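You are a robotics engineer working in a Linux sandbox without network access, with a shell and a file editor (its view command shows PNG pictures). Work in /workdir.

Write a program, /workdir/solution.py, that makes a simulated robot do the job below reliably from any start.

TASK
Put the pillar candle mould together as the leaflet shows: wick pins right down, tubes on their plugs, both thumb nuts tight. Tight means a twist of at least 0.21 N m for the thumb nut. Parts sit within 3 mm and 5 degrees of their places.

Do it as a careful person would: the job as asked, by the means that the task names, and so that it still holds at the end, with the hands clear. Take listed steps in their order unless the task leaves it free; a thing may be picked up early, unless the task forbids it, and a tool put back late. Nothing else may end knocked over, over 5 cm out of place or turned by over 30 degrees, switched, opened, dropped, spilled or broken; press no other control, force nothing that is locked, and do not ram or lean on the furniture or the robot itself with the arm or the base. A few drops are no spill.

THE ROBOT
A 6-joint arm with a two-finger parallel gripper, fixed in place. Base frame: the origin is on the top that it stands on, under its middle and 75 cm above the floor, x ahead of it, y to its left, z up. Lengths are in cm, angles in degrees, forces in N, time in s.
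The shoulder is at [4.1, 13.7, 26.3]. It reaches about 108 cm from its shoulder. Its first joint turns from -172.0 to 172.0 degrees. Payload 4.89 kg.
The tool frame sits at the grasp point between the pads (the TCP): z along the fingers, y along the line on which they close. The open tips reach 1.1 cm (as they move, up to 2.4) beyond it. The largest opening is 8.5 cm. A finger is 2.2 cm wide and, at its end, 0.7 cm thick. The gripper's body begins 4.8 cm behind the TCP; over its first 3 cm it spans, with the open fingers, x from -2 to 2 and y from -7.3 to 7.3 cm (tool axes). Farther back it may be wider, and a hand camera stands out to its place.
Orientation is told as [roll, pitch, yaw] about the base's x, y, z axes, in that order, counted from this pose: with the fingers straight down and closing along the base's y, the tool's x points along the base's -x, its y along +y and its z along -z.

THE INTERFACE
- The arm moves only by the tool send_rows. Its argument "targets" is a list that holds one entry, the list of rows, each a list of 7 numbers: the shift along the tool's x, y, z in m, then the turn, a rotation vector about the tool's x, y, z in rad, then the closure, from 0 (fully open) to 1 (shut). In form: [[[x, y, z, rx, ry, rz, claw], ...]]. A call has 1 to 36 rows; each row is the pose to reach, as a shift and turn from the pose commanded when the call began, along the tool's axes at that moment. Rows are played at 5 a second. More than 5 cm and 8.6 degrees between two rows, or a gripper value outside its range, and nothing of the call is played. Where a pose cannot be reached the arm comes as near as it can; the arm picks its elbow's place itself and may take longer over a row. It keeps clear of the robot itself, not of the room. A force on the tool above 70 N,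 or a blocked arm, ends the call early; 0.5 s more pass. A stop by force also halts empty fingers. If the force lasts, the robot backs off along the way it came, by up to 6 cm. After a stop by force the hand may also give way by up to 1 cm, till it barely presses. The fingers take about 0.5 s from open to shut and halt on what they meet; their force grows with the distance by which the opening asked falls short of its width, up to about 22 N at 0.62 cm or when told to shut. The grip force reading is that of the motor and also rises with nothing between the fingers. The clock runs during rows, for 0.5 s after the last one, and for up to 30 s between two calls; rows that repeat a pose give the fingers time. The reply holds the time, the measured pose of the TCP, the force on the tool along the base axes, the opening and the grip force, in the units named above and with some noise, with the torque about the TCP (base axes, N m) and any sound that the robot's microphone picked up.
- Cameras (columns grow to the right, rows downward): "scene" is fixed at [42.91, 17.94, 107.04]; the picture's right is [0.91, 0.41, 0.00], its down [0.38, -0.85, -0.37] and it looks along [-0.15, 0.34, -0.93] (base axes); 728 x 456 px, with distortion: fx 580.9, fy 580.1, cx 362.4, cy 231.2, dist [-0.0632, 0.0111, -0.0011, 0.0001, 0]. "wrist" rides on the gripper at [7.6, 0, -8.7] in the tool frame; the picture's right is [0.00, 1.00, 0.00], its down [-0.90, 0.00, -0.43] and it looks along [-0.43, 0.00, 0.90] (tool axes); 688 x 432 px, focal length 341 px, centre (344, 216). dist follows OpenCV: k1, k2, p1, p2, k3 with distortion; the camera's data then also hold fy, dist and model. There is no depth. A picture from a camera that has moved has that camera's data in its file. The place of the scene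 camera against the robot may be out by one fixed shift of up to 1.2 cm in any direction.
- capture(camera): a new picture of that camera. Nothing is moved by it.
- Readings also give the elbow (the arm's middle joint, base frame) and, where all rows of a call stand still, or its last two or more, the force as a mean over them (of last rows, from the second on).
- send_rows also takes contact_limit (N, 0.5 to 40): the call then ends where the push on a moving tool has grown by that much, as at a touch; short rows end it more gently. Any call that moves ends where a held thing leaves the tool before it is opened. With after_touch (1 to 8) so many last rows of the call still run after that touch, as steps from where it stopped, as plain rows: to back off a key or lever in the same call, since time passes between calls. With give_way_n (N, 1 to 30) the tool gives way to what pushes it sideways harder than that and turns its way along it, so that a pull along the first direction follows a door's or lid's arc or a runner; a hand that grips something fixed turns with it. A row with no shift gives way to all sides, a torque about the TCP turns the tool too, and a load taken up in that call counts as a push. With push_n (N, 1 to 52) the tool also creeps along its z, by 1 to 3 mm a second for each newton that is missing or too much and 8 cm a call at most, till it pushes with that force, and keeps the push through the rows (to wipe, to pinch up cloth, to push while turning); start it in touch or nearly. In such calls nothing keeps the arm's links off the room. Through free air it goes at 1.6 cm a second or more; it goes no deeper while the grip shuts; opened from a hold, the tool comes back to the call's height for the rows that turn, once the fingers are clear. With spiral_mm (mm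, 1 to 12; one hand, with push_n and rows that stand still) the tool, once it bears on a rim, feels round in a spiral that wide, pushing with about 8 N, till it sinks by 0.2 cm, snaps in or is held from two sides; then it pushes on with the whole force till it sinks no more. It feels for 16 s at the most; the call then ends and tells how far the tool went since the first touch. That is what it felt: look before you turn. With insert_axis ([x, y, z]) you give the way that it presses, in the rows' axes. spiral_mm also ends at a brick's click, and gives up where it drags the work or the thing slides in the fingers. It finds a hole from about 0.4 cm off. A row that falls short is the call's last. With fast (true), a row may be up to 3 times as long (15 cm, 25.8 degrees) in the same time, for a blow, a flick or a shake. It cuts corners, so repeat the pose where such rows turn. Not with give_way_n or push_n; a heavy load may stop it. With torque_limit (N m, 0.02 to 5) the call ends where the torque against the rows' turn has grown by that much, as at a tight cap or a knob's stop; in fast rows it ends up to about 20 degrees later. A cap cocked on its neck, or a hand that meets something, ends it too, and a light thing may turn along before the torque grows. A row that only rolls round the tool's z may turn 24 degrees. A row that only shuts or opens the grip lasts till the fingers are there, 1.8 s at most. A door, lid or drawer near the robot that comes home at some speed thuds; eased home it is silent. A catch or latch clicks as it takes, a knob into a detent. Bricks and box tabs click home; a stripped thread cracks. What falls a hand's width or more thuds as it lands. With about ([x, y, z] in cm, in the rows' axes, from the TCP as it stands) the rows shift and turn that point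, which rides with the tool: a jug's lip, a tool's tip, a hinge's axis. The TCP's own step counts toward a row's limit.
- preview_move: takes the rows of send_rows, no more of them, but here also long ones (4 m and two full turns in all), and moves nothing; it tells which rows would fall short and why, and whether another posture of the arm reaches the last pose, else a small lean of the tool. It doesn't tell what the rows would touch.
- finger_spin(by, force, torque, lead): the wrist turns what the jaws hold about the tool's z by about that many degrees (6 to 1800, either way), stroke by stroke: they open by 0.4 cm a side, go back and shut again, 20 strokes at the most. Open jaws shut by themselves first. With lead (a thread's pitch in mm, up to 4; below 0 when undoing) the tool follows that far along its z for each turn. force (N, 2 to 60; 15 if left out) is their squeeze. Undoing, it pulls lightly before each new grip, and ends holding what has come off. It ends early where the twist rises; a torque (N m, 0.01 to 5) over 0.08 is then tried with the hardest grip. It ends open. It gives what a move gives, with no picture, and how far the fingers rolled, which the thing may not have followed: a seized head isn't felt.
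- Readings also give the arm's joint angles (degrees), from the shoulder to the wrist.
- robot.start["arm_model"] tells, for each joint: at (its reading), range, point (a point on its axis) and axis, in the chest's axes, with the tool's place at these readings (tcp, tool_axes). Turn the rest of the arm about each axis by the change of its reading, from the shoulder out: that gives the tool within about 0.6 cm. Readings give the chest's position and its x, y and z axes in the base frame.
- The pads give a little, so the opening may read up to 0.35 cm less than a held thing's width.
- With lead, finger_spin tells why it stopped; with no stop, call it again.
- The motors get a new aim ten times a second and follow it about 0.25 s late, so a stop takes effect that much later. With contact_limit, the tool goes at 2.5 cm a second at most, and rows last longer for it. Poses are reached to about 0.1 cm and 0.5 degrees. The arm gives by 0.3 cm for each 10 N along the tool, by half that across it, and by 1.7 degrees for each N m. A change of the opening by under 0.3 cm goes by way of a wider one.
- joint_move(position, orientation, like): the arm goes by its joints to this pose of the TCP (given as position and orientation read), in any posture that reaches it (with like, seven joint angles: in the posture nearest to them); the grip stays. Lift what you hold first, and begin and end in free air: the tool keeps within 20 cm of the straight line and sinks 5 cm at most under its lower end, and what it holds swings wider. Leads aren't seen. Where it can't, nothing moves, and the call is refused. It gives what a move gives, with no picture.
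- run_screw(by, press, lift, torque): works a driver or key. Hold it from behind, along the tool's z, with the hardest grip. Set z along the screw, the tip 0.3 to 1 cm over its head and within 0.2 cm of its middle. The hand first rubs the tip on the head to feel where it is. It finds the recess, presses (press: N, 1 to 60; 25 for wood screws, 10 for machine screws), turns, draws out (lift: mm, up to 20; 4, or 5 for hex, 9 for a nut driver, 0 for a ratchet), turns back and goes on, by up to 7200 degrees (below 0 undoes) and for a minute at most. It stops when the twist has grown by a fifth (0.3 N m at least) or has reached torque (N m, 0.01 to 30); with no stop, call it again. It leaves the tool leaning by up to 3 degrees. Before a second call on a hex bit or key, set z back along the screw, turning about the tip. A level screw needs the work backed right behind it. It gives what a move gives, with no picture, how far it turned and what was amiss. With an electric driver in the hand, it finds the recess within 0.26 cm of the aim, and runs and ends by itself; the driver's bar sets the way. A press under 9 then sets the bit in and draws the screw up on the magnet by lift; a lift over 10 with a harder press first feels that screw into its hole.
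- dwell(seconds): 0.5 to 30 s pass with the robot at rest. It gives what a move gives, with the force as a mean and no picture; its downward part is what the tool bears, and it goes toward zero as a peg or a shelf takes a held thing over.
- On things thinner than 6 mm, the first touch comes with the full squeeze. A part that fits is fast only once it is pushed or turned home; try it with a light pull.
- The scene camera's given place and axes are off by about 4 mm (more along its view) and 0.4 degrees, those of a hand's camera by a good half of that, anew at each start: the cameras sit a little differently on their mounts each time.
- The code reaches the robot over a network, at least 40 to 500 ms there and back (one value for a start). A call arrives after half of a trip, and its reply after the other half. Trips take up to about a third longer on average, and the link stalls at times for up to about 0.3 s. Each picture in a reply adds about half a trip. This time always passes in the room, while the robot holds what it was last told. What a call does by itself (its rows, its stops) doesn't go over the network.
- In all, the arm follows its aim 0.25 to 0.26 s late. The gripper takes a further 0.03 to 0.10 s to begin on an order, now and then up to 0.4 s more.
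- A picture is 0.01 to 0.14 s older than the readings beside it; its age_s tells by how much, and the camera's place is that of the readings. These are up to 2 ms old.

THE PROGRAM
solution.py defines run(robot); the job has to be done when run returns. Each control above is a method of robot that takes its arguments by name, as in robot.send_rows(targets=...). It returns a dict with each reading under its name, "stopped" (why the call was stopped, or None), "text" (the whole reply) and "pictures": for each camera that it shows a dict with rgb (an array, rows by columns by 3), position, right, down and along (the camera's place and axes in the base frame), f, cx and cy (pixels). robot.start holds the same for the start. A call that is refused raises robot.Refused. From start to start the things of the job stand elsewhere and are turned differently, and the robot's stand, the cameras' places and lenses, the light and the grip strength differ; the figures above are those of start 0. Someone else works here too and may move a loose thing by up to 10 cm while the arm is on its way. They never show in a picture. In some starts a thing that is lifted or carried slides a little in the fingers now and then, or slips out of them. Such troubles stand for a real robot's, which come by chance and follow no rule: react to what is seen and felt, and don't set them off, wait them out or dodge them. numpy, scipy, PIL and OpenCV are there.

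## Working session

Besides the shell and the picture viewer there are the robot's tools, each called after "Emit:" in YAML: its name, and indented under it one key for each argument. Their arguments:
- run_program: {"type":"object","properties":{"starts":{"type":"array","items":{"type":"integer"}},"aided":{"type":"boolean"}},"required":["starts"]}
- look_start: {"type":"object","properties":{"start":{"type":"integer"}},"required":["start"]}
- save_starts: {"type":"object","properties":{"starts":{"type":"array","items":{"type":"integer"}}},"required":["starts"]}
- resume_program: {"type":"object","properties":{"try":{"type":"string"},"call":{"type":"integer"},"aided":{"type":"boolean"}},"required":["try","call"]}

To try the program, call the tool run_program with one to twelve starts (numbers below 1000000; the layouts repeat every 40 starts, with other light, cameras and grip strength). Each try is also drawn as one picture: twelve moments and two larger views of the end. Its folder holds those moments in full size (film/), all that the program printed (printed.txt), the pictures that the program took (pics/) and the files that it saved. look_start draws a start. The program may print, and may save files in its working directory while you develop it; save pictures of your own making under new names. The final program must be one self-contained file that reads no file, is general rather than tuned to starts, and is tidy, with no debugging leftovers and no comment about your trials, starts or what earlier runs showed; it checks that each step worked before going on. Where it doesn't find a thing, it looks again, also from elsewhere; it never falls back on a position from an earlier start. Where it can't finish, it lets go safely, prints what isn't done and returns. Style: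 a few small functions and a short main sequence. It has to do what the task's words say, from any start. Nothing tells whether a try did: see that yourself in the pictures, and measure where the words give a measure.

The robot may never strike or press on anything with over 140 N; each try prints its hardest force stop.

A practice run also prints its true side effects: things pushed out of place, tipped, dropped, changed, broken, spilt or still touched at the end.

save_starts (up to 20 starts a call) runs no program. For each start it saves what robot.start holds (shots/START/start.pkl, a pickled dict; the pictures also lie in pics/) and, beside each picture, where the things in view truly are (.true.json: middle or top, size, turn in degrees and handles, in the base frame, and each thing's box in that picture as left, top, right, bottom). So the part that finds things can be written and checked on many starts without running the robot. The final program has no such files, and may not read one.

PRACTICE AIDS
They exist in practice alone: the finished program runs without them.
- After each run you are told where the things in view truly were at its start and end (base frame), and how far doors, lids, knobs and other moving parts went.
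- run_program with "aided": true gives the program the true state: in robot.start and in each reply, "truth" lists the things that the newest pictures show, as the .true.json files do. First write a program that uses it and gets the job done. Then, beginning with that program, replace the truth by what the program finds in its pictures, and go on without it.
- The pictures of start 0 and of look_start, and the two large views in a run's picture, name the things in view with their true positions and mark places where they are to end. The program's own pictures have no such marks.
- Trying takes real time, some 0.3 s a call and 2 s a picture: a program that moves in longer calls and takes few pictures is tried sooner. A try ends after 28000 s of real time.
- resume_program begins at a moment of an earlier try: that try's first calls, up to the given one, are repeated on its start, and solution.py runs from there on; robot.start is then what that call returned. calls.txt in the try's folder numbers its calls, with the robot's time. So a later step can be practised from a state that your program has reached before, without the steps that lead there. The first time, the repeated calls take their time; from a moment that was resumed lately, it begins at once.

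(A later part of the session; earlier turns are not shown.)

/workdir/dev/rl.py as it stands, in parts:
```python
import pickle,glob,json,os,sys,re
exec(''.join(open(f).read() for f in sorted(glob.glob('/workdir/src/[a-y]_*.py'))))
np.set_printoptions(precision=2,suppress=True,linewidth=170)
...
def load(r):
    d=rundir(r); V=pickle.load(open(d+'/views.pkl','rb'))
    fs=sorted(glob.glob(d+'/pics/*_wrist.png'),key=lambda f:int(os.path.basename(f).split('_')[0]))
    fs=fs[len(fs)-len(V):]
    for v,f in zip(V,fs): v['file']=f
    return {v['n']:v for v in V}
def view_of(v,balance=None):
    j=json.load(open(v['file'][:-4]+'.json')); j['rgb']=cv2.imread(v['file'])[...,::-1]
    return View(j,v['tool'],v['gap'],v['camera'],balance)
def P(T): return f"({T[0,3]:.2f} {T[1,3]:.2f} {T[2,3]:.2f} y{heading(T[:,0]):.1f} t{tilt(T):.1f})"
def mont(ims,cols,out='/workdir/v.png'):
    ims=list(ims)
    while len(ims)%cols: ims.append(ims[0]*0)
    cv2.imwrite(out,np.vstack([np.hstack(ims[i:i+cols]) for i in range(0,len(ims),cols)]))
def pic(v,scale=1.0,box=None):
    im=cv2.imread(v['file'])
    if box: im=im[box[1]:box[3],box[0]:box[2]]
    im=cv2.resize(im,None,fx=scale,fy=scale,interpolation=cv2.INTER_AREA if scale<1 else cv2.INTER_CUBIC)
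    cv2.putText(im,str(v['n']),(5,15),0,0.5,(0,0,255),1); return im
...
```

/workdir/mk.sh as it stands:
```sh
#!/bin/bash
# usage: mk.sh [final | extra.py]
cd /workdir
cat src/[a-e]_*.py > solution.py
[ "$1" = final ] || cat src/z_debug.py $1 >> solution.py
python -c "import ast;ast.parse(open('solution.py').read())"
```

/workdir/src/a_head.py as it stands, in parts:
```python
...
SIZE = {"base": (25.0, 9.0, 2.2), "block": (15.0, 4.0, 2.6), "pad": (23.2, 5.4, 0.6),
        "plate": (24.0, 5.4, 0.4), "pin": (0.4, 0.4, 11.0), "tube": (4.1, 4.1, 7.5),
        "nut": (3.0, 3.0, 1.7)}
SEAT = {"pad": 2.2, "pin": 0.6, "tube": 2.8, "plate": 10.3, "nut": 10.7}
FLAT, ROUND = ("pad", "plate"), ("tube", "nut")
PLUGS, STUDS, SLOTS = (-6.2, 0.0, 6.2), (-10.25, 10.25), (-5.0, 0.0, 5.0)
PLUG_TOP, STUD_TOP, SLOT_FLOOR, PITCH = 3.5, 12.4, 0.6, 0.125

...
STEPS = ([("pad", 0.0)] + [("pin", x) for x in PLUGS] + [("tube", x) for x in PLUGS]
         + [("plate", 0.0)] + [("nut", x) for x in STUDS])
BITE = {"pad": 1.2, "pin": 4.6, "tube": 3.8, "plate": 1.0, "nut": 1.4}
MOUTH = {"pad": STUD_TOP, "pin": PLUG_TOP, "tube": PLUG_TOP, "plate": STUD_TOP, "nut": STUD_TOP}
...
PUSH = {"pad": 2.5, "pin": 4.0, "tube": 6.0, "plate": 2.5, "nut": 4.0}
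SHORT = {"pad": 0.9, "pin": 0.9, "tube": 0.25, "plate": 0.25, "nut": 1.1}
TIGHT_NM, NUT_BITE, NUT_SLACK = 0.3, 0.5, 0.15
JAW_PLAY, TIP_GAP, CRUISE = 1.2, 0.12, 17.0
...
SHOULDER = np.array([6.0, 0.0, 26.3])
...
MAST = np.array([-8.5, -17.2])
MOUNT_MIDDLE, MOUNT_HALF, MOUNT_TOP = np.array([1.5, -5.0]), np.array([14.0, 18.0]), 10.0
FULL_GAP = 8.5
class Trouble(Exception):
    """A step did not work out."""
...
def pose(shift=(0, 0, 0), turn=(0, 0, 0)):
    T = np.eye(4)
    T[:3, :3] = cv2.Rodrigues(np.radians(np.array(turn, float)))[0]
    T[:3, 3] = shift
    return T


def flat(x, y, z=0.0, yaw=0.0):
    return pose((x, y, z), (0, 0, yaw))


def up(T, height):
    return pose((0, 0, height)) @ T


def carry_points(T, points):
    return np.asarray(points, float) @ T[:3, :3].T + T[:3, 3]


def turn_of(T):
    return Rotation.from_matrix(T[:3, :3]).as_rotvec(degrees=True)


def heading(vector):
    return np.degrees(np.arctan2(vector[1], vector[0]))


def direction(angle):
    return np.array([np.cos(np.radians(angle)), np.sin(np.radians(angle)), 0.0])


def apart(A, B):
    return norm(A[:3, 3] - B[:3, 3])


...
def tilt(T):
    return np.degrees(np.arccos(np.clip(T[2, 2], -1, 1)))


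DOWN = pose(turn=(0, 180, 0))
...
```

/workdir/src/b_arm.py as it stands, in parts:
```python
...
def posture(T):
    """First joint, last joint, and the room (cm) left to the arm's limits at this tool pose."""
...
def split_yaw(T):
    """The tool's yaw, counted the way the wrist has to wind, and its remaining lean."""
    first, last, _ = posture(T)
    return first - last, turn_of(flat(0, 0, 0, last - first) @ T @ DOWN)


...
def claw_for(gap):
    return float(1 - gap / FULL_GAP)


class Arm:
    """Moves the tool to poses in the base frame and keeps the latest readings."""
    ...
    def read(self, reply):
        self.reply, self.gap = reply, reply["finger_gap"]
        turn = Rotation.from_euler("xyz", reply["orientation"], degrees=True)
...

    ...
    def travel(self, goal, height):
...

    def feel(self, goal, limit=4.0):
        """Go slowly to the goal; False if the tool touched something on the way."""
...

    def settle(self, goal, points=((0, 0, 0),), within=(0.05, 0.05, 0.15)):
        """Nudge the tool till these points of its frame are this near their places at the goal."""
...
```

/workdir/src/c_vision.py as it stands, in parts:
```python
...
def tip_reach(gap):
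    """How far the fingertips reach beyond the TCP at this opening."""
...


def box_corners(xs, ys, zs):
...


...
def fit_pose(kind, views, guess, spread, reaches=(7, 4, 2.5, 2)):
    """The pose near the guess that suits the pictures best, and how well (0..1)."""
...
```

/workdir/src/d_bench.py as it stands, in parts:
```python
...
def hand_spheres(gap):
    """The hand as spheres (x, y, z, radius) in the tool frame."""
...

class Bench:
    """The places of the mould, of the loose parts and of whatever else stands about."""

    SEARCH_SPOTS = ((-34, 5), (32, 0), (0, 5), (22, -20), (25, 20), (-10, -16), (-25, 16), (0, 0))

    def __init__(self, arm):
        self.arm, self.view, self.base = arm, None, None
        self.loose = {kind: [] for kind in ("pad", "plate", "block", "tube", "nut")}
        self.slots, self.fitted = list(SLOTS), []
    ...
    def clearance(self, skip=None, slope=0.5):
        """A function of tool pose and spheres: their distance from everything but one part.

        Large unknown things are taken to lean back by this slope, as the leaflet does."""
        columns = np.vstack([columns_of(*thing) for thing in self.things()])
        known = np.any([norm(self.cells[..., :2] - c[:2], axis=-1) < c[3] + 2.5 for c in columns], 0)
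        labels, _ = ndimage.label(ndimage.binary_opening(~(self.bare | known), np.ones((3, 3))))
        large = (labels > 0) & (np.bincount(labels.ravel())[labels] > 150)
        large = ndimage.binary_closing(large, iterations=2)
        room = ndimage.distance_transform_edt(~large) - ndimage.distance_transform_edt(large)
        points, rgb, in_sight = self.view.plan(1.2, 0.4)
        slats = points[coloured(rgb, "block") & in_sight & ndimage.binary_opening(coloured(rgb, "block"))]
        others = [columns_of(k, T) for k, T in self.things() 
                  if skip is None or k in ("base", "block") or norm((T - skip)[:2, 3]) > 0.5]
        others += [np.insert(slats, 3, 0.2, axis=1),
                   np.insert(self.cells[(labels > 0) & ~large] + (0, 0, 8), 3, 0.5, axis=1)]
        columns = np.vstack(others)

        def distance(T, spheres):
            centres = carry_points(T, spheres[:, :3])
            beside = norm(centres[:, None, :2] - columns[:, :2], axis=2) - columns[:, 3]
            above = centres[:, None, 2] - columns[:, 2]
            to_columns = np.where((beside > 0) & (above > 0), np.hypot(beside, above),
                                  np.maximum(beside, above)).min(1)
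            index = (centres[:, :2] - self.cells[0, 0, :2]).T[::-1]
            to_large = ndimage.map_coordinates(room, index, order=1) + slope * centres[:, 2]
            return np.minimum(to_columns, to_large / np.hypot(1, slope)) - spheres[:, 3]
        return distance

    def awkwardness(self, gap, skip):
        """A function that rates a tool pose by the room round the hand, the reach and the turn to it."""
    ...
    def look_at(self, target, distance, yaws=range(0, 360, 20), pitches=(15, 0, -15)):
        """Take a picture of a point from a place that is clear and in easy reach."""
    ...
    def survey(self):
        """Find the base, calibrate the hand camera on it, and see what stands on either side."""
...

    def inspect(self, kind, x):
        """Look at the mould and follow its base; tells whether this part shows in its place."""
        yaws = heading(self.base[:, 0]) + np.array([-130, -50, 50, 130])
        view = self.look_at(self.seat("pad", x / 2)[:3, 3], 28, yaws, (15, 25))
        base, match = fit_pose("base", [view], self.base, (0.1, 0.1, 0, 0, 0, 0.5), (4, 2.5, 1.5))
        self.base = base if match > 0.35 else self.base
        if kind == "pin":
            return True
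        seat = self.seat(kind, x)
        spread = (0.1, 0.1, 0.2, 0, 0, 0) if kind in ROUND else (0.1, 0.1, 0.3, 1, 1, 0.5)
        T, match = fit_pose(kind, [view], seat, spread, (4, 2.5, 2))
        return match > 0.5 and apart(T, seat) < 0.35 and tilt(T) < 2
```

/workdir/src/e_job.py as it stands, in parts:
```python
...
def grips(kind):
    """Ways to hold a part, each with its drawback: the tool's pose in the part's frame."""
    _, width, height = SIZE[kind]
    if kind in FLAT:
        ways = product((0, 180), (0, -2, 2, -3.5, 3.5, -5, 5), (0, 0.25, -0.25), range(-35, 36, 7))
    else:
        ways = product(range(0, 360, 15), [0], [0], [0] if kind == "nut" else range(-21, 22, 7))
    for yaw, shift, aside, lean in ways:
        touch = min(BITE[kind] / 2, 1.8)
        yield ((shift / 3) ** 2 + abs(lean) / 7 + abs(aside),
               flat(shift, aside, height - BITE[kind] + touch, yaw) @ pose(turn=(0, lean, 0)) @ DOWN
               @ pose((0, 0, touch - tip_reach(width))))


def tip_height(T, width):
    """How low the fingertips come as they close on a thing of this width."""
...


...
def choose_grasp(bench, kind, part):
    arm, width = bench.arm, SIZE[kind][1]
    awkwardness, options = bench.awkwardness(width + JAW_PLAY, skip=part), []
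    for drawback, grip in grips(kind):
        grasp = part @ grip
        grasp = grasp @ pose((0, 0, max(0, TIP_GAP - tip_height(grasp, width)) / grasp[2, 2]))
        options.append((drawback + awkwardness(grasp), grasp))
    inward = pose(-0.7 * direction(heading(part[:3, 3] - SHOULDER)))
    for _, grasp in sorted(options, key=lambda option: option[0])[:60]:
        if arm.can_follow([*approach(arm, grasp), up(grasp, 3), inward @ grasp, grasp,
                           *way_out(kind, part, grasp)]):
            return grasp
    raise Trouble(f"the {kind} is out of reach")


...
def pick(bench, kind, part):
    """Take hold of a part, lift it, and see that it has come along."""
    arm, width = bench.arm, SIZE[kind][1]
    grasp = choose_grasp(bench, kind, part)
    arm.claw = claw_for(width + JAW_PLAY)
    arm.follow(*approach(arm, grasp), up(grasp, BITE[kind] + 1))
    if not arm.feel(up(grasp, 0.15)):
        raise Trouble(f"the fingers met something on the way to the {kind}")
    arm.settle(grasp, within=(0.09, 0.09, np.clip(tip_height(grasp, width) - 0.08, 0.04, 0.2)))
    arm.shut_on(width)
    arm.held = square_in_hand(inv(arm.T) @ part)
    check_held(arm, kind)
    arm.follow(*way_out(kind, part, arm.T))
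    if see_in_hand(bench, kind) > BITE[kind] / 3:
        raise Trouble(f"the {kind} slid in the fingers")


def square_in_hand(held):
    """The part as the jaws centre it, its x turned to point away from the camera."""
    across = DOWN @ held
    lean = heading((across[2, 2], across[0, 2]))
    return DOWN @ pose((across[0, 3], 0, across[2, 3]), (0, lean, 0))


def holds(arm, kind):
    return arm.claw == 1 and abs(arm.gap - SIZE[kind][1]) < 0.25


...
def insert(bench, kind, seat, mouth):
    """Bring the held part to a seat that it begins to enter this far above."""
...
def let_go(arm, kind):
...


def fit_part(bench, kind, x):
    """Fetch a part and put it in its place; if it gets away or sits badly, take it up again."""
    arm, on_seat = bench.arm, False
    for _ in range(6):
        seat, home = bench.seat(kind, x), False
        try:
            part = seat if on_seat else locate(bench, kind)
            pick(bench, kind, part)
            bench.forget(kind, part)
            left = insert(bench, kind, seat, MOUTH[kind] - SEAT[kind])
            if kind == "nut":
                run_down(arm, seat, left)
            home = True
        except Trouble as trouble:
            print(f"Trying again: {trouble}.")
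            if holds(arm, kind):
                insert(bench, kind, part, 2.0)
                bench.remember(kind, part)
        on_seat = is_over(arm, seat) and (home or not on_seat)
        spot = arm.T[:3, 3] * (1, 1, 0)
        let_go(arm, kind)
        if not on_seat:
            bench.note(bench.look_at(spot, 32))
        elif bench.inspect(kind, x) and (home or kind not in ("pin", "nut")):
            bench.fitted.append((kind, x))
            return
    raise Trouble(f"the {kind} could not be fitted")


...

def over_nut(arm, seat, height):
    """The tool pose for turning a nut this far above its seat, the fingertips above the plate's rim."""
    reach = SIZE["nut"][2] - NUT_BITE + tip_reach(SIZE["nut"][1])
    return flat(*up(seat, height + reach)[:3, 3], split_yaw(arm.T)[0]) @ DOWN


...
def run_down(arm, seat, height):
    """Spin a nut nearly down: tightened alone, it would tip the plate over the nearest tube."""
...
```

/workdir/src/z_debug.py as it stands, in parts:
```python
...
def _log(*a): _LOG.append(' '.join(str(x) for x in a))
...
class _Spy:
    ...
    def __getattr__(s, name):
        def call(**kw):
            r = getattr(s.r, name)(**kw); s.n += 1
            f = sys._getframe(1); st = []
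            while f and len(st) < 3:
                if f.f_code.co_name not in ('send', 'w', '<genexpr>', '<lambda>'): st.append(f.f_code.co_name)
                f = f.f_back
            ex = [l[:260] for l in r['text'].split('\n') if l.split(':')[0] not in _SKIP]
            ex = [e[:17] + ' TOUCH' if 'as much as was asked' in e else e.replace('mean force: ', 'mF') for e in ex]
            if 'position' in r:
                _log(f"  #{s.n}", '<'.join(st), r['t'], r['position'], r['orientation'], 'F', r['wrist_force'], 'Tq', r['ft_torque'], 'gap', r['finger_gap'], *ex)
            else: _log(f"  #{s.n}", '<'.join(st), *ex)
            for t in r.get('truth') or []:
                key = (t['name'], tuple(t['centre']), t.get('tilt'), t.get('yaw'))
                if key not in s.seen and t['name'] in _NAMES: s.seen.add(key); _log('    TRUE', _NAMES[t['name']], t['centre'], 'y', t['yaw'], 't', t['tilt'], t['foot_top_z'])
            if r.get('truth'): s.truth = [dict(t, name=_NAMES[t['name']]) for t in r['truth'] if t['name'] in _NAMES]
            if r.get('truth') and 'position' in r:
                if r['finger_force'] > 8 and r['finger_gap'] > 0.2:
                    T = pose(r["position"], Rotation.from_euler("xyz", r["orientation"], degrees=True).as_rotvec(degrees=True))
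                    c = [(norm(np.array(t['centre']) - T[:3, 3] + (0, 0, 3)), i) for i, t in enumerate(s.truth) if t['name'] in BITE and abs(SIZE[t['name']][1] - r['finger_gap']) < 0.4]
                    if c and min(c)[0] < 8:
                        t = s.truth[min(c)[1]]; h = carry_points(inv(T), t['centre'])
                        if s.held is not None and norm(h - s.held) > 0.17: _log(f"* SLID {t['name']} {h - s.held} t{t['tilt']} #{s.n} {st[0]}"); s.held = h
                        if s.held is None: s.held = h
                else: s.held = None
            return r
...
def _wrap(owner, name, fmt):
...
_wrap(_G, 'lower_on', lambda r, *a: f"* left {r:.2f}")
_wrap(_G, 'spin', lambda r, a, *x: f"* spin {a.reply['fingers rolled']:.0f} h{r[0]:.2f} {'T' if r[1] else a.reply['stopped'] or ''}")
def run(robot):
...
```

```bash
cd /workdir && ls runs/017_start36/film | head -20; python - <<'E'
exec(open('dev/rl.py').read().split("if __name__")[0])
V=load('017_start36')
print([(n,v['by'][:6]) for n,v in V.items() if any(t['name']=='plate' for t in v['truth'])])
ns=[n for n,v in V.items() if any(t['name']=='plate' for t in v['truth'])]
a=cv2.resize(cv2.imread(sorted(glob.glob('runs/017_start36/pics/*scene.png'))[0]),(688,432))
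mont([a,pic(V[ns[-1]])],2)
import json
for s in range(40):
    for f in glob.glob(f'shots/{s}/*scene*.true.json')+glob.glob(f'shots/{s}/pics/*scene*.true.json'):
        j=json.load(open(f)); j=j if isinstance(j,list) else j.get('things',j)
        for t in j:
            if t['name'].startswith('blue') and norm(np.array(t['centre'][:2])-SHOULDER[:2])<28: print(s,t['centre'],t['yaw'],t['tilt'],'r',round(norm(np.array(t['centre'][:2])-SHOULDER[:2]),1),'bear',round(heading(np.array(t['centre'])-SHOULDER)))
        break
E
```

```text
00_0s.png
01_22s.png
02_50s.png
03_74s.png
04_101s.png
05_122s.png
06_158s.png
07_186s.png
08_237s.png
09_283s.png
10_351s.png
11_405s.png
[(2, 'find_b'), (4, 'look_a'), (6, 'look_a'), (8, 'look_a'), (10, 'look_a'), (12, 'look_a'), (14, 'look_a'), (17, 'find_a'), (24, 'see_in'), (26, 'see_in'), (36, 'look_a'), (39, 'find_a'), (46, 'see_in'), (48, 'see_in'), (55, 'look_a'), (58, 'find_a'), (67, 'see_in'), (69, 'see_in'), (78, 'look_a'), (81, 'find_a'), (87, 'see_in'), (89, 'see_in'), (96, 'look_a'), (99, 'find_a'), (106, 'see_in'), (108, 'see_in'), (117, 'look_a'), (120, 'find_a'), (123, 'find_a'), (130, 'see_in'), (132, 'see_in'), (143, 'look_a'), (146, 'find_a'), (149, 'find_a'), (156, 'see_in'), (158, 'see_in'), (167, 'look_a'), (231, 'look_a'), (295, 'look_a'), (359, 'look_a'), (423, 'look_a'), (487, 'look_a'), (551, 'look_a')]
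2 [32.4, -3.2, 1.7] -11.0 5 r 26.6 bear -7
3 [25.3, -4.2, 0.7] -72.0 0 r 19.8 bear -12
4 [29.0, -6.9, 0.7] -39.0 0 r 24.0 bear -17
5 [29.0, -10.4, 1.4] 73.0 16 r 25.2 bear -24
7 [22.9, -15.5, 1.9] -6.0 0 r 22.9 bear -43
10 [25.8, -10.4, 1.9] 25.0 0 r 22.4 bear -28
11 [23.9, -2.3, 0.7] -77.0 0 r 18.0 bear -7
13 [27.6, -16.0, 1.9] 2.0 0 r 26.9 bear -37
16 [27.4, -8.5, 1.9] 11.0 0 r 23.0 bear -22
18 [5.0, 23.9, 1.3] -43.0 3 r 23.9 bear 92
20 [20.6, 13.6, 0.7] 2.0 0 r 20.0 bear 43
22 [22.5, -12.4, 1.9] -11.0 0 r 20.6 bear -37
24 [23.9, -5.5, 1.3] -32.0 5 r 18.7 bear -17
27 [28.8, -13.0, 1.4] 179.0 17 r 26.2 bear -30
28 [27.6, -11.2, 1.4] 45.0 4 r 24.3 bear -27
29 [30.7, -12.1, 1.0] 81.0 1 r 27.5 bear -26
31 [27.3, -1.8, 1.4] 52.0 4 r 21.4 bear -5
32 [27.3, -13.7, 1.8] 29.0 3 r 25.3 bear -33
34 [21.5, -12.0, 1.3] 112.0 4 r 19.6 bear -38
36 [20.9, -13.4, 1.6] -82.0 12 r 20.0 bear -42
```

View /workdir/v.png

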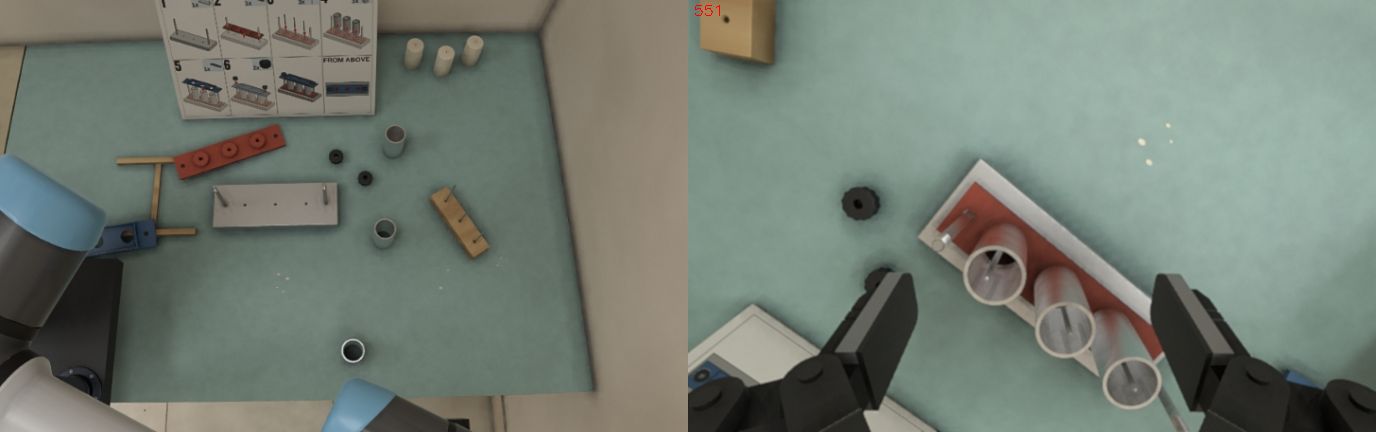

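```bash
cd /workdir && cp -r src dev/src_v2 && python - <<'E'
import re
def sub(f,a,b):
    s=open(f).read(); assert s.count(a)==1,(f,a,s.count(a)); open(f,'w').write(s.replace(a,b))
A,B,C,D,E,Z=['src/'+n for n in('a_head.py','b_arm.py','c_vision.py','d_bench.py','e_job.py','z_debug.py')]
sub(A,'"nut": 10.7}','"nut": 11.55}')
sub(A,'"plate": 0.25, "nut": 1.1}','"plate": 0.25, "nut": 0.3}')
sub(A,'TIGHT_NM, NUT_BITE, NUT_SLACK = 0.3, 0.5, 0.15','TIGHT_NM, NUT_BITE, NUT_TRAVEL, NUT_SLACK = 0.32, 0.55, 0.75, 0.08')
sub(D,'''        others += [np.insert(slats, 3, 0.2, axis=1),''','''        mount = self.cells[abs(beside_mount(self.cells) + 1) < 0.5] + (0, 0, MOUNT_TOP)
        others += [np.insert(slats, 3, 0.2, axis=1), np.insert(mount, 3, 1.0, axis=1),''')
sub(D,'''class Bench:''','''def beside_mount(points):
    """How far points lie outside the robot's mounting plate, seen from above."""
    return (abs(points[..., :2] - MOUNT_MIDDLE) - MOUNT_HALF).max(-1)


class Bench:''')
sub(A,'np.array([1.5, -5.0]), np.array([14.0, 18.0])','np.array([1.5, -5.0]), np.array([14.1, 18.0])')
s=open(D).read()
s=s[:s.index('    def inspect(')]+'''    def inspect(self, kind, x, sunk=0.0):
        """Look at the mould and follow its base; tells whether this part shows in its place."""
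        for yaws in ((-130, -50, 50, 130), (-90, 90)):
            view = self.look_at(self.seat("pad", x / 2)[:3, 3], 28,
                                heading(self.base[:, 0]) + np.array(yaws), (15, 25))
            base, match = fit_pose("base", [view], self.base, (0.1, 0.1, 0, 0, 0, 0.5), (4, 2.5, 1.5))
            self.base = base if match > 0.35 else self.base
            if kind == "pin":
                return True
            seat = up(self.seat(kind, x), -sunk)
            spread = (0.1, 0.1, 0.1, 0, 0, 0) if kind in ROUND else (0.1, 0.1, 0.2, 0.1, 1, 0.5)
            T, match = fit_pose(kind, [view], seat, spread, (4, 2.5, 2))
            if match > 0.45 and apart(T, seat) < 0.35 and tilt(T) < 2:
                return True
        return False
'''
open(D,'w').write(s)
sub(E,'''        ways = product((0, 180), (0, -2, 2, -3.5, 3.5, -5, 5), (0, 0.25, -0.25), range(-35, 36, 7))
    else:
        ways = product(range(0, 360, 15), [0], [0], [0] if kind == "nut" else range(-21, 22, 7))
    for yaw, shift, aside, lean in ways:
        touch = min(BITE[kind] / 2, 1.8)
        yield ((shift / 3) ** 2 + abs(lean) / 7 + abs(aside),
               flat(shift, aside, height - BITE[kind] + touch, yaw) @ pose(turn=(0, lean, 0)) @ DOWN
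               @ pose((0, 0, touch - tip_reach(width))))
''','''        ways = product((0, 180), (0, -2, 2, -3.5, 3.5, -5, 5, -7, 7), (0, 0.25, -0.25),
                       range(-35, 36, 7), range(-12, 13, 6))
    else:
        ways = product(range(0, 360, 15), [0], [0], [0] if kind == "nut" else range(-21, 22, 7), [0])
    touch = min(BITE[kind] / 2, 1.8)
    for yaw, shift, aside, lean, roll in ways:
        deeper = width / 2 * abs(np.radians(roll))
        yield ((shift / 3) ** 2 + abs(lean) / 7 + abs(aside) + abs(roll) / 4,
               flat(shift, aside, height - BITE[kind] + touch, yaw) @ pose(turn=(roll, 0, 0))
               @ pose(turn=(0, lean, 0)) @ DOWN @ pose((0, 0, touch + deeper - tip_reach(width))))


def bite_of(kind, part, grasp):
    """How far the higher of the two fingertips comes below the part's top."""
    _, width, height = SIZE[kind]
    tips = box_corners((-1.1, 1.1), (-width / 2, width / 2), (tip_reach(width),))
    top = RIM_TOP if kind == "plate" else height
    return top - carry_points(inv(part) @ grasp, tips)[:, 2].reshape(2, 2).min(0).max()
''')
sub(A,'PLUG_TOP, STUD_TOP, SLOT_FLOOR, PITCH = 3.5, 12.4, 0.6, 0.125','PLUG_TOP, STUD_TOP, RIM_TOP, SLOT_FLOOR, PITCH = 3.5, 12.4, 1.3, 0.6, 0.125')
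sub(E,'''        options.append((drawback + awkwardness(grasp), grasp))
    inward = pose(-0.7 * direction(heading(part[:3, 3] - SHOULDER)))
    for _, grasp in sorted(options, key=lambda option: option[0])[:60]:
''','''        if bite_of(kind, part, grasp) > 0.35:
            options.append((drawback + awkwardness(grasp), grasp))
    options.sort(key=lambda option: option[0])
    inward = pose(-0.4 * direction(heading(part[:3, 3] - SHOULDER)))
    for _, grasp in options[:10] + options[10:100:5] + options[100:1500:20]:
''')
sub(E,'''    lean = heading((across[2, 2], across[0, 2]))
    return DOWN @ pose((across[0, 3], 0, across[2, 3]), (0, lean, 0))
''','''    lean, roll = heading((across[2, 2], across[0, 2])), -np.degrees(np.arcsin(across[1, 2]))
    return DOWN @ pose((across[0, 3], 0, across[2, 3]), (0, lean, 0)) @ pose(turn=(roll * (kind in FLAT), 0, 0))
''')
sub(E,'def square_in_hand(held)','def square_in_hand(kind, held)')
sub(E,'square_in_hand(inv(arm.T) @ part)','square_in_hand(kind, inv(arm.T) @ part)')
sub(E,'abs(arm.gap - SIZE[kind][1]) < 0.25','abs(arm.gap - SIZE[kind][1]) < min(0.5, SIZE[kind][1] * 0.6)')
sub(E,'''            left = insert(bench, kind, seat, MOUTH[kind] - SEAT[kind])
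            if kind == "nut":
                run_down(arm, seat, left)
''','''            insert(bench, kind, seat, MOUTH[kind] - SEAT[kind])
''')
sub(E,'(home or kind not in ("pin", "nut"))','(home or kind != "pin")')
s=open(E).read()
s=s[:s.index('def over_nut(')]+'''def over_nut(bench, x, sunk):
    """The tool pose for turning a nut that has sunk this far, the fingertips above the plate's rim."""
    reach = SIZE["nut"][2] - NUT_BITE + tip_reach(SIZE["nut"][1])
    return flat(*up(bench.seat("nut", x), reach - sunk)[:3, 3], split_yaw(bench.arm.T)[0]) @ DOWN


def spin(bench, x, sunk, by, torque):
    """Turn a nut on; returns how far it has sunk and whether the twist rose to the torque."""
    arm, place = bench.arm, over_nut(bench, x, min(sunk, NUT_TRAVEL))
    arm.feel(place)
    arm.settle(place, within=(0.07, 0.07, 0.07))
    reply = arm.read(arm.robot.finger_spin(by=float(by), force=15, torque=torque, lead=10 * PITCH))
    return sunk + reply["fingers rolled"] / 360 * PITCH, "torque asked" in (reply["stopped"] or "")


def turn_nut(bench, x, sunk, goal):
    """Turn a nut till it has sunk to the goal or is tight; tells whether it is tight."""
    arm, tight = bench.arm, False
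    arm.claw = claw_for(SIZE["nut"][1] + JAW_PLAY)
    arm.travel(up(over_nut(bench, x, sunk), 2), CRUISE)
    for _ in range(8):
        by = (goal - sunk) / PITCH * 360
        if by > 45 and not tight:
            sunk, tight = spin(bench, x, sunk, min(by, 900), TIGHT_NM)
    let_go(arm, "nut")
    return tight


def tighten_nuts(bench):
    """Run both nuts nearly down first: one tightened alone would tip the plate over its tube."""
    for x in STUDS:
        turn_nut(bench, x, 0.0, NUT_TRAVEL - NUT_SLACK)
        bench.inspect("nut", x, NUT_TRAVEL - NUT_SLACK)
    for x in STUDS[::-1] * 2:
        tight = turn_nut(bench, x, NUT_TRAVEL - NUT_SLACK, NUT_TRAVEL + 0.5)
        bench.inspect("nut", x, NUT_TRAVEL)
        if not tight:
            raise Trouble("a thumb nut did not come tight")


def run(robot):
    bench = Bench(Arm(robot))
    bench.survey()
    for kind, x in STEPS:
        fit_part(bench, kind, x)
    tighten_nuts(bench)
'''
open(E,'w').write(s)
sub(Z,'''                if key not in s.seen and t['name'] in _NAMES: s.seen.add(key); _log(''','''                if key not in s.seen and t['name'] in _NAMES: s.seen = {k for k in s.seen if k[0] != key[0] or norm(np.subtract(k[1], key[1])) > 2.5} | {key}; _log(''')
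sub(Z,"if c and min(c)[0] < 8:","if c and min(c)[0] < 8 and st[0] != 'spin':")
sub(Z,'''_wrap(_G, 'spin', lambda r, a, *x: f"* spin {a.reply['fingers rolled']:.0f} h{r[0]:.2f} {'T' if r[1] else a.reply['stopped'] or ''}")''','''_wrap(_G, 'spin', lambda r, b, *x: f"* s{b.arm.reply['fingers rolled']:.0f}{'T' if r[1] else b.arm.reply['stopped'] or ''}")''')
E
cat > dev/ed.py <<'E'
def sub(f,a,b):
    s=open(f).read(); assert s.count(a)==1,(f,a,s.count(a)); open(f,'w').write(s.replace(a,b))
def swap(f,start,end,new):
    s=open(f).read(); i=s.index(start); j=s.index(end,i+1) if end else len(s); open(f,'w').write(s[:i]+new+s[j:])
A,B,C,D,E,Z=['/workdir/src/'+n for n in('a_head.py','b_arm.py','c_vision.py','d_bench.py','e_job.py','z_debug.py')]
E
./mk.sh && python - <<'E'
exec(open('/workdir/dev/rl.py').read().split("if __name__")[0])
import time
V=load('017_start36'); v=V[551]
class FA: 
    T=v['tool']; gap=8.5
    def can_follow(s,st): return True
    route=Arm.route
b=Bench(FA()); b.base=v['base']; b.loose=v['loose']; b.slots=v['slots']; b.fitted=v['fitted']; b.view=view_of(v); b.bare=np.unpackbits(v['bare'])[:b.bare.size].reshape(b.bare.shape)>0
t=time.time(); part=b.loose['plate'][0]; g=choose_grasp(b,'plate',part); print(time.time()-t,P(g@DOWN),(inv(part)@g)[:3,3],turn_of(inv(part)@g@DOWN),bite_of('plate',part,g),tip_height(g,5.4))
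h=square_in_hand('plate',inv(g)@part); print(P(g@h),P(part),(g@h)[:3,2],part[:3,2])
E
```

```text
4.238950729370117 (22.05 -21.68 3.11 y-73.3 t35.2) [-8.34 -0.25  1.81] [-54.13   0.   171.67] 1.781918840671079 0.1200000000000001
(21.29 -13.43 1.07 y-81.9 t12.9) (21.04 -13.47 1.02 y98.1 t12.9) [-0.22  0.    0.97] [-0.22  0.    0.97]
```

```bash
cd /workdir && cat >> dev/ed.py <<'E'
E
cat > dev/fake.py <<'E'
exec(open('/workdir/dev/rl.py').read().split("if __name__")[0])
import time
def fake(v):
    class FA: 
        T=v['tool']; gap=8.5
        def can_follow(s,st): return True
        route=Arm.route
    b=Bench(FA()); b.base=v['base']; b.loose.update(v['loose']); b.slots=v['slots']; b.fitted=v['fitted']; b.view=view_of(v); b.bare=np.unpackbits(v['bare'])[:b.bare.size].reshape(b.bare.shape)>0
    return b
E
python - <<'E'
exec(open('/workdir/dev/fake.py').read())
V=load('017_start36'); b=fake(V[551]); part=b.loose['plate'][0]; kind='plate'; width=5.4
aw=b.awkwardness(6.6,part); cl=b.clearance(part); sp=hand_spheres(6.6); o=[]
for d,grip in grips(kind):
    g=part@grip; g=g@pose((0,0,max(0,TIP_GAP-tip_height(g,width))/g[2,2]))
    if bite_of(kind,part,g)>0.35:
        h=DOWN@inv(g)@part
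        o.append((d+aw(g),d,(inv(part)@g)[:3,3],heading((h[2,2],h[0,2])),-np.degrees(np.arcsin(h[1,2])),posture(g)[2],cl(g,sp).min(),cl(g,sp).argmin(),bite_of(kind,part,g)))
o.sort(key=lambda r:r[0])
for r in o[:10]+o[10:100:5]: print(*[np.round(x,1) for x in r])
E
grep "fall short" runs/017_start36/log.txt | sed -n '1,60p' | grep -o "([^;]*; short by [0-9.]*" | sed 's/(row [0-9]*: //' | sort | uniq -c | sort -rn | head -30
```

```text
17.8 10.7 [-8.3 -0.2  1.8] -35.0 -0.0 3.5 0.3 12 1.8
18.5 10.4 [-8.4  0.   1.9] -35.0 -0.0 3.4 0.1 12 1.7
18.6 12.2 [-8.1 -0.4  1.5] -35.0 6.0 4.4 0.4 12 1.8
19.2 13.7 [-7.9 -0.5  1.1] -35.0 12.0 5.4 0.6 12 1.9
19.3 10.7 [-8.3 -0.2  1.8] 35.0 -0.0 0.8 0.3 5 1.8
19.3 11.9 [-8.1 -0.2  1.5] -35.0 6.0 4.3 0.2 12 1.8
19.5 12.7 [-7.7 -0.5  1.1] -28.0 12.0 5.4 0.4 12 1.9
19.5 10.7 [-8.4  0.3  1.9] -35.0 -0.0 3.3 0.0 12 1.7
19.6 11.2 [-7.8 -0.4  1.5] -28.0 6.0 4.5 0.1 12 1.8
19.7 12.2 [-8.6 -0.   2.1] -35.0 -6.0 2.5 0.2 12 1.2
19.7 9.7 [-8.  -0.2  1.8] -28.0 -0.0 3.7 -0.2 12 1.8
20.5 11.0 [-5.9 -0.5  1.2] -35.0 12.0 5.4 -0.1 13 1.8
21.0 12.2 [-8.7  0.5  2.3] -35.0 -6.0 2.3 0.0 12 1.0
21.2 13.4 [-8.9  0.6  2.5] -35.0 -12.0 1.4 0.2 12 0.5
21.6 11.9 [-8.6  0.2  2.2] 35.0 6.0 2.2 0.1 5 1.1
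22.3 9.3 [-6.2 -0.2  1.6] -35.0 6.0 4.3 -0.5 13 1.7
22.5 10.0 [-5.7 -0.5  1.2] -28.0 12.0 5.5 -0.5 13 1.8
22.7 9.0 [-5.5 -0.5  1.2] -21.0 12.0 5.7 -0.7 13 1.8
22.9 10.7 [-7.3 -0.5  1. ] -14.0 12.0 4.3 -0.5 13 1.9
23.1 6.6 [-3.8 -0.5  1.1] -14.0 12.0 0.8 -1.1 13 1.8
23.5 10.9 [-8.2  0.2  2.2] -28.0 -6.0 2.7 -0.5 12 1.1
23.9 10.2 [-7.6  0.1  1.6] -21.0 6.0 4.6 -0.7 13 1.7
24.2 12.2 [-8.1 -0.4  1.5] 35.0 -6.0 -0.5 0.4 5 1.8
24.6 8.4 [-4.2 -0.3  1.3] -28.0 12.0 5.5 -1.0 13 1.7
24.8 11.2 [-8.3  0.5  2.3] -28.0 -6.0 2.7 -0.6 12 1.0
25.1 11.2 [-7.8 -0.4  1.5] 28.0 -6.0 -0.5 0.1 5 1.8
25.4 7.2 [-0.8 -0.6  1.3] -28.0 12.0 4.2 -1.3 13 1.7
25.6 6.2 [-0.6 -0.6  1.3] -21.0 12.0 0.7 -1.4 13 1.7
      7 the arm would meet the robot's body; short by 2.9
      6 the arm would meet the robot's body; short by 3.2
      5 the arm would meet the robot's body; short by 3.6
      5 the arm would meet the robot's body; short by 3.5
      4 the arm would meet the robot's body; short by 3.3
      4 the arm would meet the robot's body; short by 3.0
      4 the arm would meet the robot's body; short by 0.7
      3 the arm would meet the robot's body; short by 4.7
      3 the arm would meet the robot's body; short by 4.5
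      2 the arm would meet the robot's body; short by 4.8
      2 the arm would meet the robot's body; short by 4.2
      2 the arm would meet the robot's body; short by 3.7
      2 the arm would meet the robot's body; short by 1.2
      2 the arm would meet the robot's body; short by 0.5
      1 the arm would meet the robot's body; short by 6.4
      1 the arm would meet the robot's body; short by 6.3
      1 the arm would meet the robot's body; short by 4.9
      1 the arm would meet the robot's body; short by 4.6
      1 the arm would meet the robot's body; short by 3.9
      1 the arm would meet the robot's body; short by 3.1
      1 the arm would meet the robot's body; short by 2.7
      1 the arm would meet the robot's body; short by 0.8
      1 the arm would meet the robot's body; short by 0.3
```

```bash
cd /workdir && python - <<'E'
exec(open('dev/ed.py').read())
sub(D,'abs(beside_mount(self.cells) + 1) < 0.5','abs(beside_mount(self.cells) + 2.7) < 0.5')
sub(A,'np.array([14.1, 18.0])','np.array([14.0, 18.0])')
E
./mk.sh
```

```text
(no output)
```

Emit:
run_program:
  starts: [36,34,11,1,24]
  aided: true

```text
start 36: the program ran to its end; ended at 669 s after 375 calls; force stops 0; side effects: pm nut1 is still touched; picture: runs/018_start36/film.png
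truly, at the start (base frame, cm): red sealing pad middle [40.3, -39.6, 1.4], turned 110.0 degrees; blue pouring plate middle [20.9, -13.4, 1.6], turned -82.0 degrees; wick pin middle [18.9, -89.1, 6.1], turned -60.0 degrees; mould tube middle [-1.9, -64.4, 3.8], turned -17.0 degrees; wick pin middle [23.2, -86.6, 6.1], turned -60.0 degrees; mould tube middle [20.5, -71.1, 3.8], turned -88.0 degrees; wick pin middle [27.5, -84.1, 6.1], turned -60.0 degrees; mould tube middle [40.3, -74.1, 3.8], turned -118.0 degrees; thumb nut middle [38.5, -62.0, 0.9], turned 18.0 degrees; thumb nut middle [33.4, -68.0, 0.9], turned 147.0 degrees
truly, at the end (base frame, cm): red sealing pad middle [27.7, -50.5, 2.9], turned 90.0 degrees; blue pouring plate middle [27.8, -50.6, 11.2], turned -90.0 degrees; wick pin middle [27.6, -44.5, 6.1], turned -148.0 degrees; mould tube middle [27.8, -55.8, 6.8], turned 100.0 degrees; wick pin middle [27.6, -50.6, 6.1], turned -59.0 degrees; mould tube middle [27.6, -44.2, 6.6], turned -53.0 degrees; wick pin middle [27.6, -56.6, 6.1], turned -29.0 degrees; mould tube middle [27.6, -50.5, 6.6], turned -86.0 degrees; thumb nut middle [27.6, -59.8, 14.8], turned 148.0 degrees; mould base middle [27.8, -50.5, 6.2], turned -90.0 degrees; pin block middle [23.3, -86.6, 1.3], turned -60.0 degrees; leaflet middle [58.2, -49.6, 13.3], turned -90.0 degrees; plate rest middle [30.8, -24.4, 0.6], turned -90.0 degrees; ivory pillar candle middle [61.8, -79.6, 3.4], turned -90.0 degrees; ivory pillar candle middle [59.8, -86.1, 3.4], turned -90.0 degrees
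Trying again: the nut does not go down.
!! ENDED the nut does not go down

start 34: the program ran to its end; ended at 1688 s after 588 calls; force stops 0; side effects: none; picture: runs/018_start34/film.png
truly, at the start (base frame, cm): red sealing pad middle [18.5, -27.8, 1.9], turned -12.0 degrees; blue pouring plate middle [21.5, -12.0, 1.3], turned 112.0 degrees; wick pin middle [19.7, -82.4, 6.1], turned -101.0 degrees; mould tube middle [6.7, -57.1, 3.8], turned -99.0 degrees; wick pin middle [24.6, -83.3, 6.1], turned -101.0 degrees; mould tube middle [16.2, -70.7, 3.8], turned 93.0 degrees; wick pin middle [29.5, -84.2, 6.1], turned -101.0 degrees; mould tube middle [31.4, -74.6, 3.8], turned -39.0 degrees; thumb nut middle [31.8, -64.6, 0.9], turned -167.0 degrees; thumb nut middle [32.2, -57.7, 0.9], turned -89.0 degrees; mould base middle [22.8, -49.6, 6.2], turned -90.0 degrees; plate rest middle [19.5, -23.1, 0.6], turned -102.0 degrees; leaflet middle [52.2, -50.1, 13.3], turned -90.0 degrees
truly, at the end (base frame, cm): red sealing pad middle [18.7, -27.9, 1.9], turned -11.0 degrees; blue pouring plate middle [21.5, -12.1, 1.3], turned 112.0 degrees; wick pin middle [19.7, -82.4, 6.1], turned -101.0 degrees; mould tube middle [6.7, -57.1, 3.8], turned -99.0 degrees; wick pin middle [24.6, -83.3, 6.1], turned -101.0 degrees; mould tube middle [16.2, -70.7, 3.8], turned 93.0 degrees; wick pin middle [29.5, -84.2, 6.1], turned -101.0 degrees; mould tube middle [31.4, -74.6, 3.8], turned -39.0 degrees; thumb nut middle [31.8, -64.6, 0.9], turned -167.0 degrees; thumb nut middle [32.2, -57.7, 0.9], turned -89.0 degrees; plate rest middle [19.5, -23.3, 0.6], turned -101.0 degrees; mould base middle [22.8, -49.6, 6.2], turned -90.0 degrees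; leaflet middle [52.2, -50.1, 13.3], turned -90.0 degrees
Trying again: the pad does not go down.
Trying again: the pad does not go down.
Trying again: the pad does not go down.
Trying again: the pad does not go down.
Trying again: the pad does not go down.
Trying again: the pad does not go down.
!! ENDED the pad could not be fitted

start 11: the program ran to its end; ended at 797 s after 349 calls; force stops 0; side effects: none; picture: runs/018_start11/film.png
truly, at the start (base frame, cm): red sealing pad middle [25.5, -25.5, 1.9], turned 5.0 degrees; blue pouring plate middle [23.9, -2.3, 0.7], turned -77.0 degrees; wick pin middle [20.1, -74.1, 6.1], turned -86.0 degrees; mould tube middle [11.9, -68.1, 3.8], turned -48.0 degrees; wick pin middle [25.1, -73.8, 6.1], turned -86.0 degrees; mould tube middle [19.2, -63.5, 3.8], turned 14.0 degrees; wick pin middle [30.1, -73.4, 6.1], turned -86.0 degrees; mould tube middle [28.3, -62.7, 3.8], turned 42.0 degrees; thumb nut middle [35.1, -44.4, 0.9], turned -159.0 degrees; thumb nut middle [36.2, -56.1, 0.9], turned -99.0 degrees; leaflet middle [50.3, -37.8, 13.3], turned -92.0 degrees; plate rest middle [25.1, -20.8, 0.6], turned -85.0 degrees; mould base middle [22.8, -44.6, 6.2], turned -90.0 degrees
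truly, at the end (base frame, cm): red sealing pad middle [23.0, -44.7, 2.9], turned -90.0 degrees; blue pouring plate middle [23.9, -2.3, 0.7], turned -77.0 degrees; wick pin middle [23.0, -38.5, 6.1], turned -150.0 degrees; mould tube middle [11.8, -61.9, 2.1], turned 3.0 degrees; wick pin middle [22.7, -44.6, 6.1], turned -80.0 degrees; mould tube middle [23.0, -44.7, 6.6], turned 59.0 degrees; wick pin middle [22.9, -50.9, 6.1], turned -135.0 degrees; mould tube middle [23.1, -38.5, 6.6], turned 42.0 degrees; thumb nut middle [35.1, -44.4, 0.9], turned -159.0 degrees; thumb nut middle [36.2, -56.1, 0.9], turned -99.0 degrees; mould base middle [22.9, -44.7, 6.2], turned -90.0 degrees; plate rest middle [25.1, -21.1, 0.6], turned -85.0 degrees; leaflet middle [50.3, -37.8, 13.3], turned -92.0 degrees; pin block middle [25.2, -73.7, 1.3], turned -87.0 degrees
Trying again: the pad does not go down.
Trying again: the arm did not get there (stopped in row 9: the held thing left the tool; the commanded pose is now the measured one).
Trying again: the arm did not get there (out of reach).
Trying again: the arm did not get there (out of reach).
Trying again: the arm did not get there (out of reach).
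Trying again: the arm did not get there (out of reach).
Trying again: the arm did not get there (out of reach).
!! ENDED the tube could not be fitted

start 1: the program ran to its end; ended at 1409 s after 562 calls; force stops 0; side effects: none; picture: runs/018_start1/film.png
truly, at the start (base frame, cm): red sealing pad middle [3.1, 36.3, 1.9], turned 157.0 degrees; blue pouring plate middle [-0.6, 27.5, 1.9], turned 157.0 degrees; wick pin middle [52.3, 65.5, 6.1], turned 32.0 degrees; mould tube middle [37.6, 48.7, 3.8], turned -101.0 degrees; wick pin middle [49.7, 69.8, 6.1], turned 32.0 degrees; mould tube middle [39.4, 63.7, 3.8], turned 22.0 degrees; wick pin middle [47.0, 74.0, 6.1], turned 32.0 degrees; mould tube middle [32.5, 75.8, 3.8], turned -41.0 degrees; thumb nut middle [14.5, 62.6, 0.9], turned 125.0 degrees; thumb nut middle [27.8, 70.4, 0.9], turned -121.0 degrees
truly, at the end (base frame, cm): red sealing pad middle [2.9, 36.4, 1.9], turned 158.0 degrees; blue pouring plate middle [-0.5, 27.8, 1.9], turned 157.0 degrees; wick pin middle [52.3, 65.5, 6.1], turned 32.0 degrees; mould tube middle [37.6, 48.7, 3.8], turned -101.0 degrees; wick pin middle [49.7, 69.8, 6.1], turned 32.0 degrees; mould tube middle [39.4, 63.7, 3.8], turned 22.0 degrees; wick pin middle [47.0, 74.0, 6.1], turned 32.0 degrees; mould tube middle [32.5, 75.8, 3.8], turned -41.0 degrees; thumb nut middle [14.5, 62.6, 0.9], turned 125.0 degrees; thumb nut middle [27.8, 70.4, 0.9], turned -121.0 degrees; plate rest middle [1.3, 32.2, 0.6], turned 67.0 degrees; mould base middle [19.0, 51.0, 6.2], turned 45.0 degrees; leaflet middle [-3.5, 68.4, 13.3], turned 41.0 degrees
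Trying again: the pad does not go down.
Trying again: the pad does not go down.
Trying again: the pad does not go down.
Trying again: the pad does not go down.
Trying again: the pad does not go down.
Trying again: the pad does not go down.
!! ENDED the pad could not be fitted

start 24: the program ran to its end; ended at 379 s after 113 calls; force stops 0; side effects: pm seal is still touched; picture: runs/018_start24/film.png
truly, at the start (base frame, cm): red sealing pad middle [22.5, -25.7, 1.9], turned -3.0 degrees; blue pouring plate middle [23.9, -5.5, 1.3], turned -32.0 degrees; wick pin middle [31.0, -78.9, 6.1], turned -81.0 degrees; mould tube middle [6.8, -59.8, 3.8], turned -173.0 degrees; wick pin middle [36.0, -78.0, 6.1], turned -81.0 degrees; mould tube middle [18.5, -66.6, 3.8], turned -90.0 degrees; wick pin middle [40.9, -77.2, 6.1], turned -81.0 degrees; mould tube middle [31.4, -66.1, 3.8], turned -57.0 degrees; thumb nut middle [36.6, -40.1, 0.9], turned -90.0 degrees; thumb nut middle [32.5, -52.1, 0.9], turned 21.0 degrees; leaflet middle [53.2, -44.6, 13.3], turned -90.0 degrees; mould base middle [22.8, -44.6, 6.2], turned -90.0 degrees; plate rest middle [22.7, -20.9, 0.6], turned -93.0 degrees; ivory pillar candle middle [56.8, -74.6, 3.4], turned -90.0 degrees; pin block middle [36.1, -78.0, 1.3], turned -81.0 degrees
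truly, at the end (base frame, cm): red sealing pad middle [20.7, -32.6, 13.9], turned -176.0 degrees; blue pouring plate middle [23.9, -5.5, 1.3], turned -32.0 degrees; wick pin middle [31.0, -78.9, 6.1], turned -81.0 degrees; mould tube middle [6.8, -59.8, 3.8], turned -173.0 degrees; wick pin middle [36.0, -78.0, 6.1], turned -81.0 degrees; mould tube middle [18.5, -66.6, 3.8], turned -90.0 degrees; wick pin middle [40.9, -77.2, 6.1], turned -81.0 degrees; mould tube middle [31.4, -66.1, 3.8], turned -57.0 degrees; thumb nut middle [36.6, -40.1, 0.9], turned -90.0 degrees; thumb nut middle [32.5, -52.1, 0.9], turned 21.0 degrees; mould base middle [19.0, -29.8, 10.8], turned -159.0 degrees; plate rest middle [22.7, -21.0, 0.6], turned -91.0 degrees; leaflet middle [53.2, -44.6, 13.3], turned -90.0 degrees
Trying again: the arm did not get there (stopped in row 11: the held thing left the tool; the commanded pose is now the measured one).
Trying again: the pad does not go down.
!! ENDED the arm did not get there (out of reach)
```

```bash
cd /workdir; ./sm 018 | cut -c1-520; for s in 1 34 11 24; do grep "grasp pad\|picked pad" runs/018_start$s/log.txt | head -3 | tail -2; done; grep "picked pad" runs/017*/log.txt
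```

```text
== 018_start1:  1.10 1.17 1.17 1.20 1.53 1.87 1.14 1.17 1.18 1.17 0.03 1.04 1.10 1.10 1.12 1.12 1.12 1.10 1.12 1.13 1.12 0.05 1.12 1.18 1.16 1.17 1.18 1.14 1.16 1.18 1.13 1.14 -0.01 1.11 1.17 1.13 1.15 1.16 1.16 1.15 1.15 1.50 1.14 0.05 1.11 1.15 1.15 1.19 1.18 1.18 1.21 1.19 1.23 1.19 -0.09 1.02 1.06 1.07 1.06 1.31 1.68 1.07 1.07 1.07 1.07 -0.12 !! ENDED the pad could not be fitted
== 018_start11:  8.66 1.01 1.04 1.05 1.01 1.03 1.03 1.02 1.26 1.02 -0.00 SLID pad [ 0.11 -0.06 -0.24] t0 #114 follow 8.59 8.72 0.41 pad; -0.03 pin; -0.13 pin; -0.00 pin; 0.06 tube; 0.09 tube; !! ENDED the tube could not be fitted
== 018_start24: SLID pad [ 0.07 -0.05 -0.38] t177 #43 follow inhand pad [-6.96 -0.06 -1.87][-0.54 -3.06 0.06] d0.43 #44 SLID pad [-0.08 0.08 0.33] t177 #56 creep SLID pad [ 0.01 -0.09 0.24] t175 #57 creep 8.85 inhand pad [-7.02 -0.07 -1.36][-0.46 1.47 0.17] d0.52 #60 9.45 SLID pad [0.03 0.03 0.17] t176 #66 feel 9.42 SLID pad [-0.07 -0.05 0.16] t175 #72 creep 9.31 SLID pad [0.08 0.04 0.17] t175 #77 creep 9.27 9.24 SLID pad [-0.01 0.02 0.49] t173 #87 creep SLID pad [0.04 0.04 0.33] t170 #88 creep 7.71 inhand pad [-6.
== 018_start34:  1.16 1.16 1.15 1.16 1.17 1.33 1.17 1.18 1.17 1.18 -0.01 1.14 1.14 1.13 1.15 1.13 1.14 1.14 1.14 1.15 1.15 0.06 1.15 1.14 1.13 1.14 1.14 1.14 1.16 1.16 1.52 1.15 0.06 1.13 1.12 1.13 1.15 1.18 1.14 1.24 1.18 1.17 1.36 0.00 1.17 1.18 1.20 1.17 1.27 1.28 1.25 1.31 1.31 1.32 0.05 8.70 1.10 1.13 1.15 1.17 1.54 1.28 1.66 1.15 1.14 -0.01 !! ENDED the pad could not be fitted
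== 018_start36:  0.55 pad; -0.02 pin; 0.00 pin; -0.02 pin; -0.00 tube; 0.00 tube; 0.04 tube; 0.01 plate; -0.04 nut; 0.03 BAD nut #253 0.80 0.79 0.76 0.77 0.76 0.79 0.79 0.80 0.81 0.80 0.75 0.78 0.76 0.74 0.76 0.76 0.75 0.78 0.78 0.76 !! ENDED the nut does not go down
   grasp pad (3.10 36.30 1.29 y157.3 t0.1) in part (0.00 -0.32 1.53 y-0.0 t12.0) room 15.8 clear 0.70
* picked pad [-0.01 -0.08 -1.54][-12.51   0.15  -0.21] #24
   grasp pad (18.49 -27.80 1.29 y168.4 t0.2) in part (0.00 0.33 1.53 y180.0 t12.0) room 3.1 clear 0.73
* picked pad [ 0.04 -0.08 -1.53][-12.65  -0.35   0.01] #24
   grasp pad (25.44 -25.57 1.29 y4.8 t0.1) in part (1.84 -0.39 1.33 y-0.7 t9.2) room 6.1 clear 0.35
* picked pad [-2.02 -0.11 -1.19][-5.94  6.72  0.02] #28
   grasp pad (22.46 -25.72 1.27 y177.7 t0.1) in part (2.00 0.25 1.43 y180.0 t0.0) room 3.0 clear 0.32
* picked pad [ 2.1  -0.02 -1.49][ 0.3  -0.3   0.67] #25
runs/017_start0/log.txt:* picked pad [ 0.03  0.01 -1.48][-0.22 -0.22  0.26] #24
runs/017_start1/log.txt:* picked pad [ 0.04  0.   -1.48][-0.   -6.96  0.19] #24
runs/017_start20/log.txt:* picked pad [ 0.02  0.01 -1.53][-0.   -0.    0.07] #24
runs/017_start21/log.txt:* picked pad [ 3.61  0.02 -1.52][-0.03 -0.19  0.47] #24
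runs/017_start22/log.txt:* picked pad [-1.93 -0.02 -1.49][-0.27 -0.19 -0.51] #30
runs/017_start36/log.txt:* picked pad [-0.04 -0.02 -1.43][ 0.14 -0.27  0.07] #24
runs/017_start5/log.txt:* picked pad [-3.54  0.03 -1.51][ 0.05  0.07 -0.81] #24
runs/017_start7/log.txt:* picked pad [ 0.06 -0.03 -1.48][-0.53 -0.52 -0.22] #24
```

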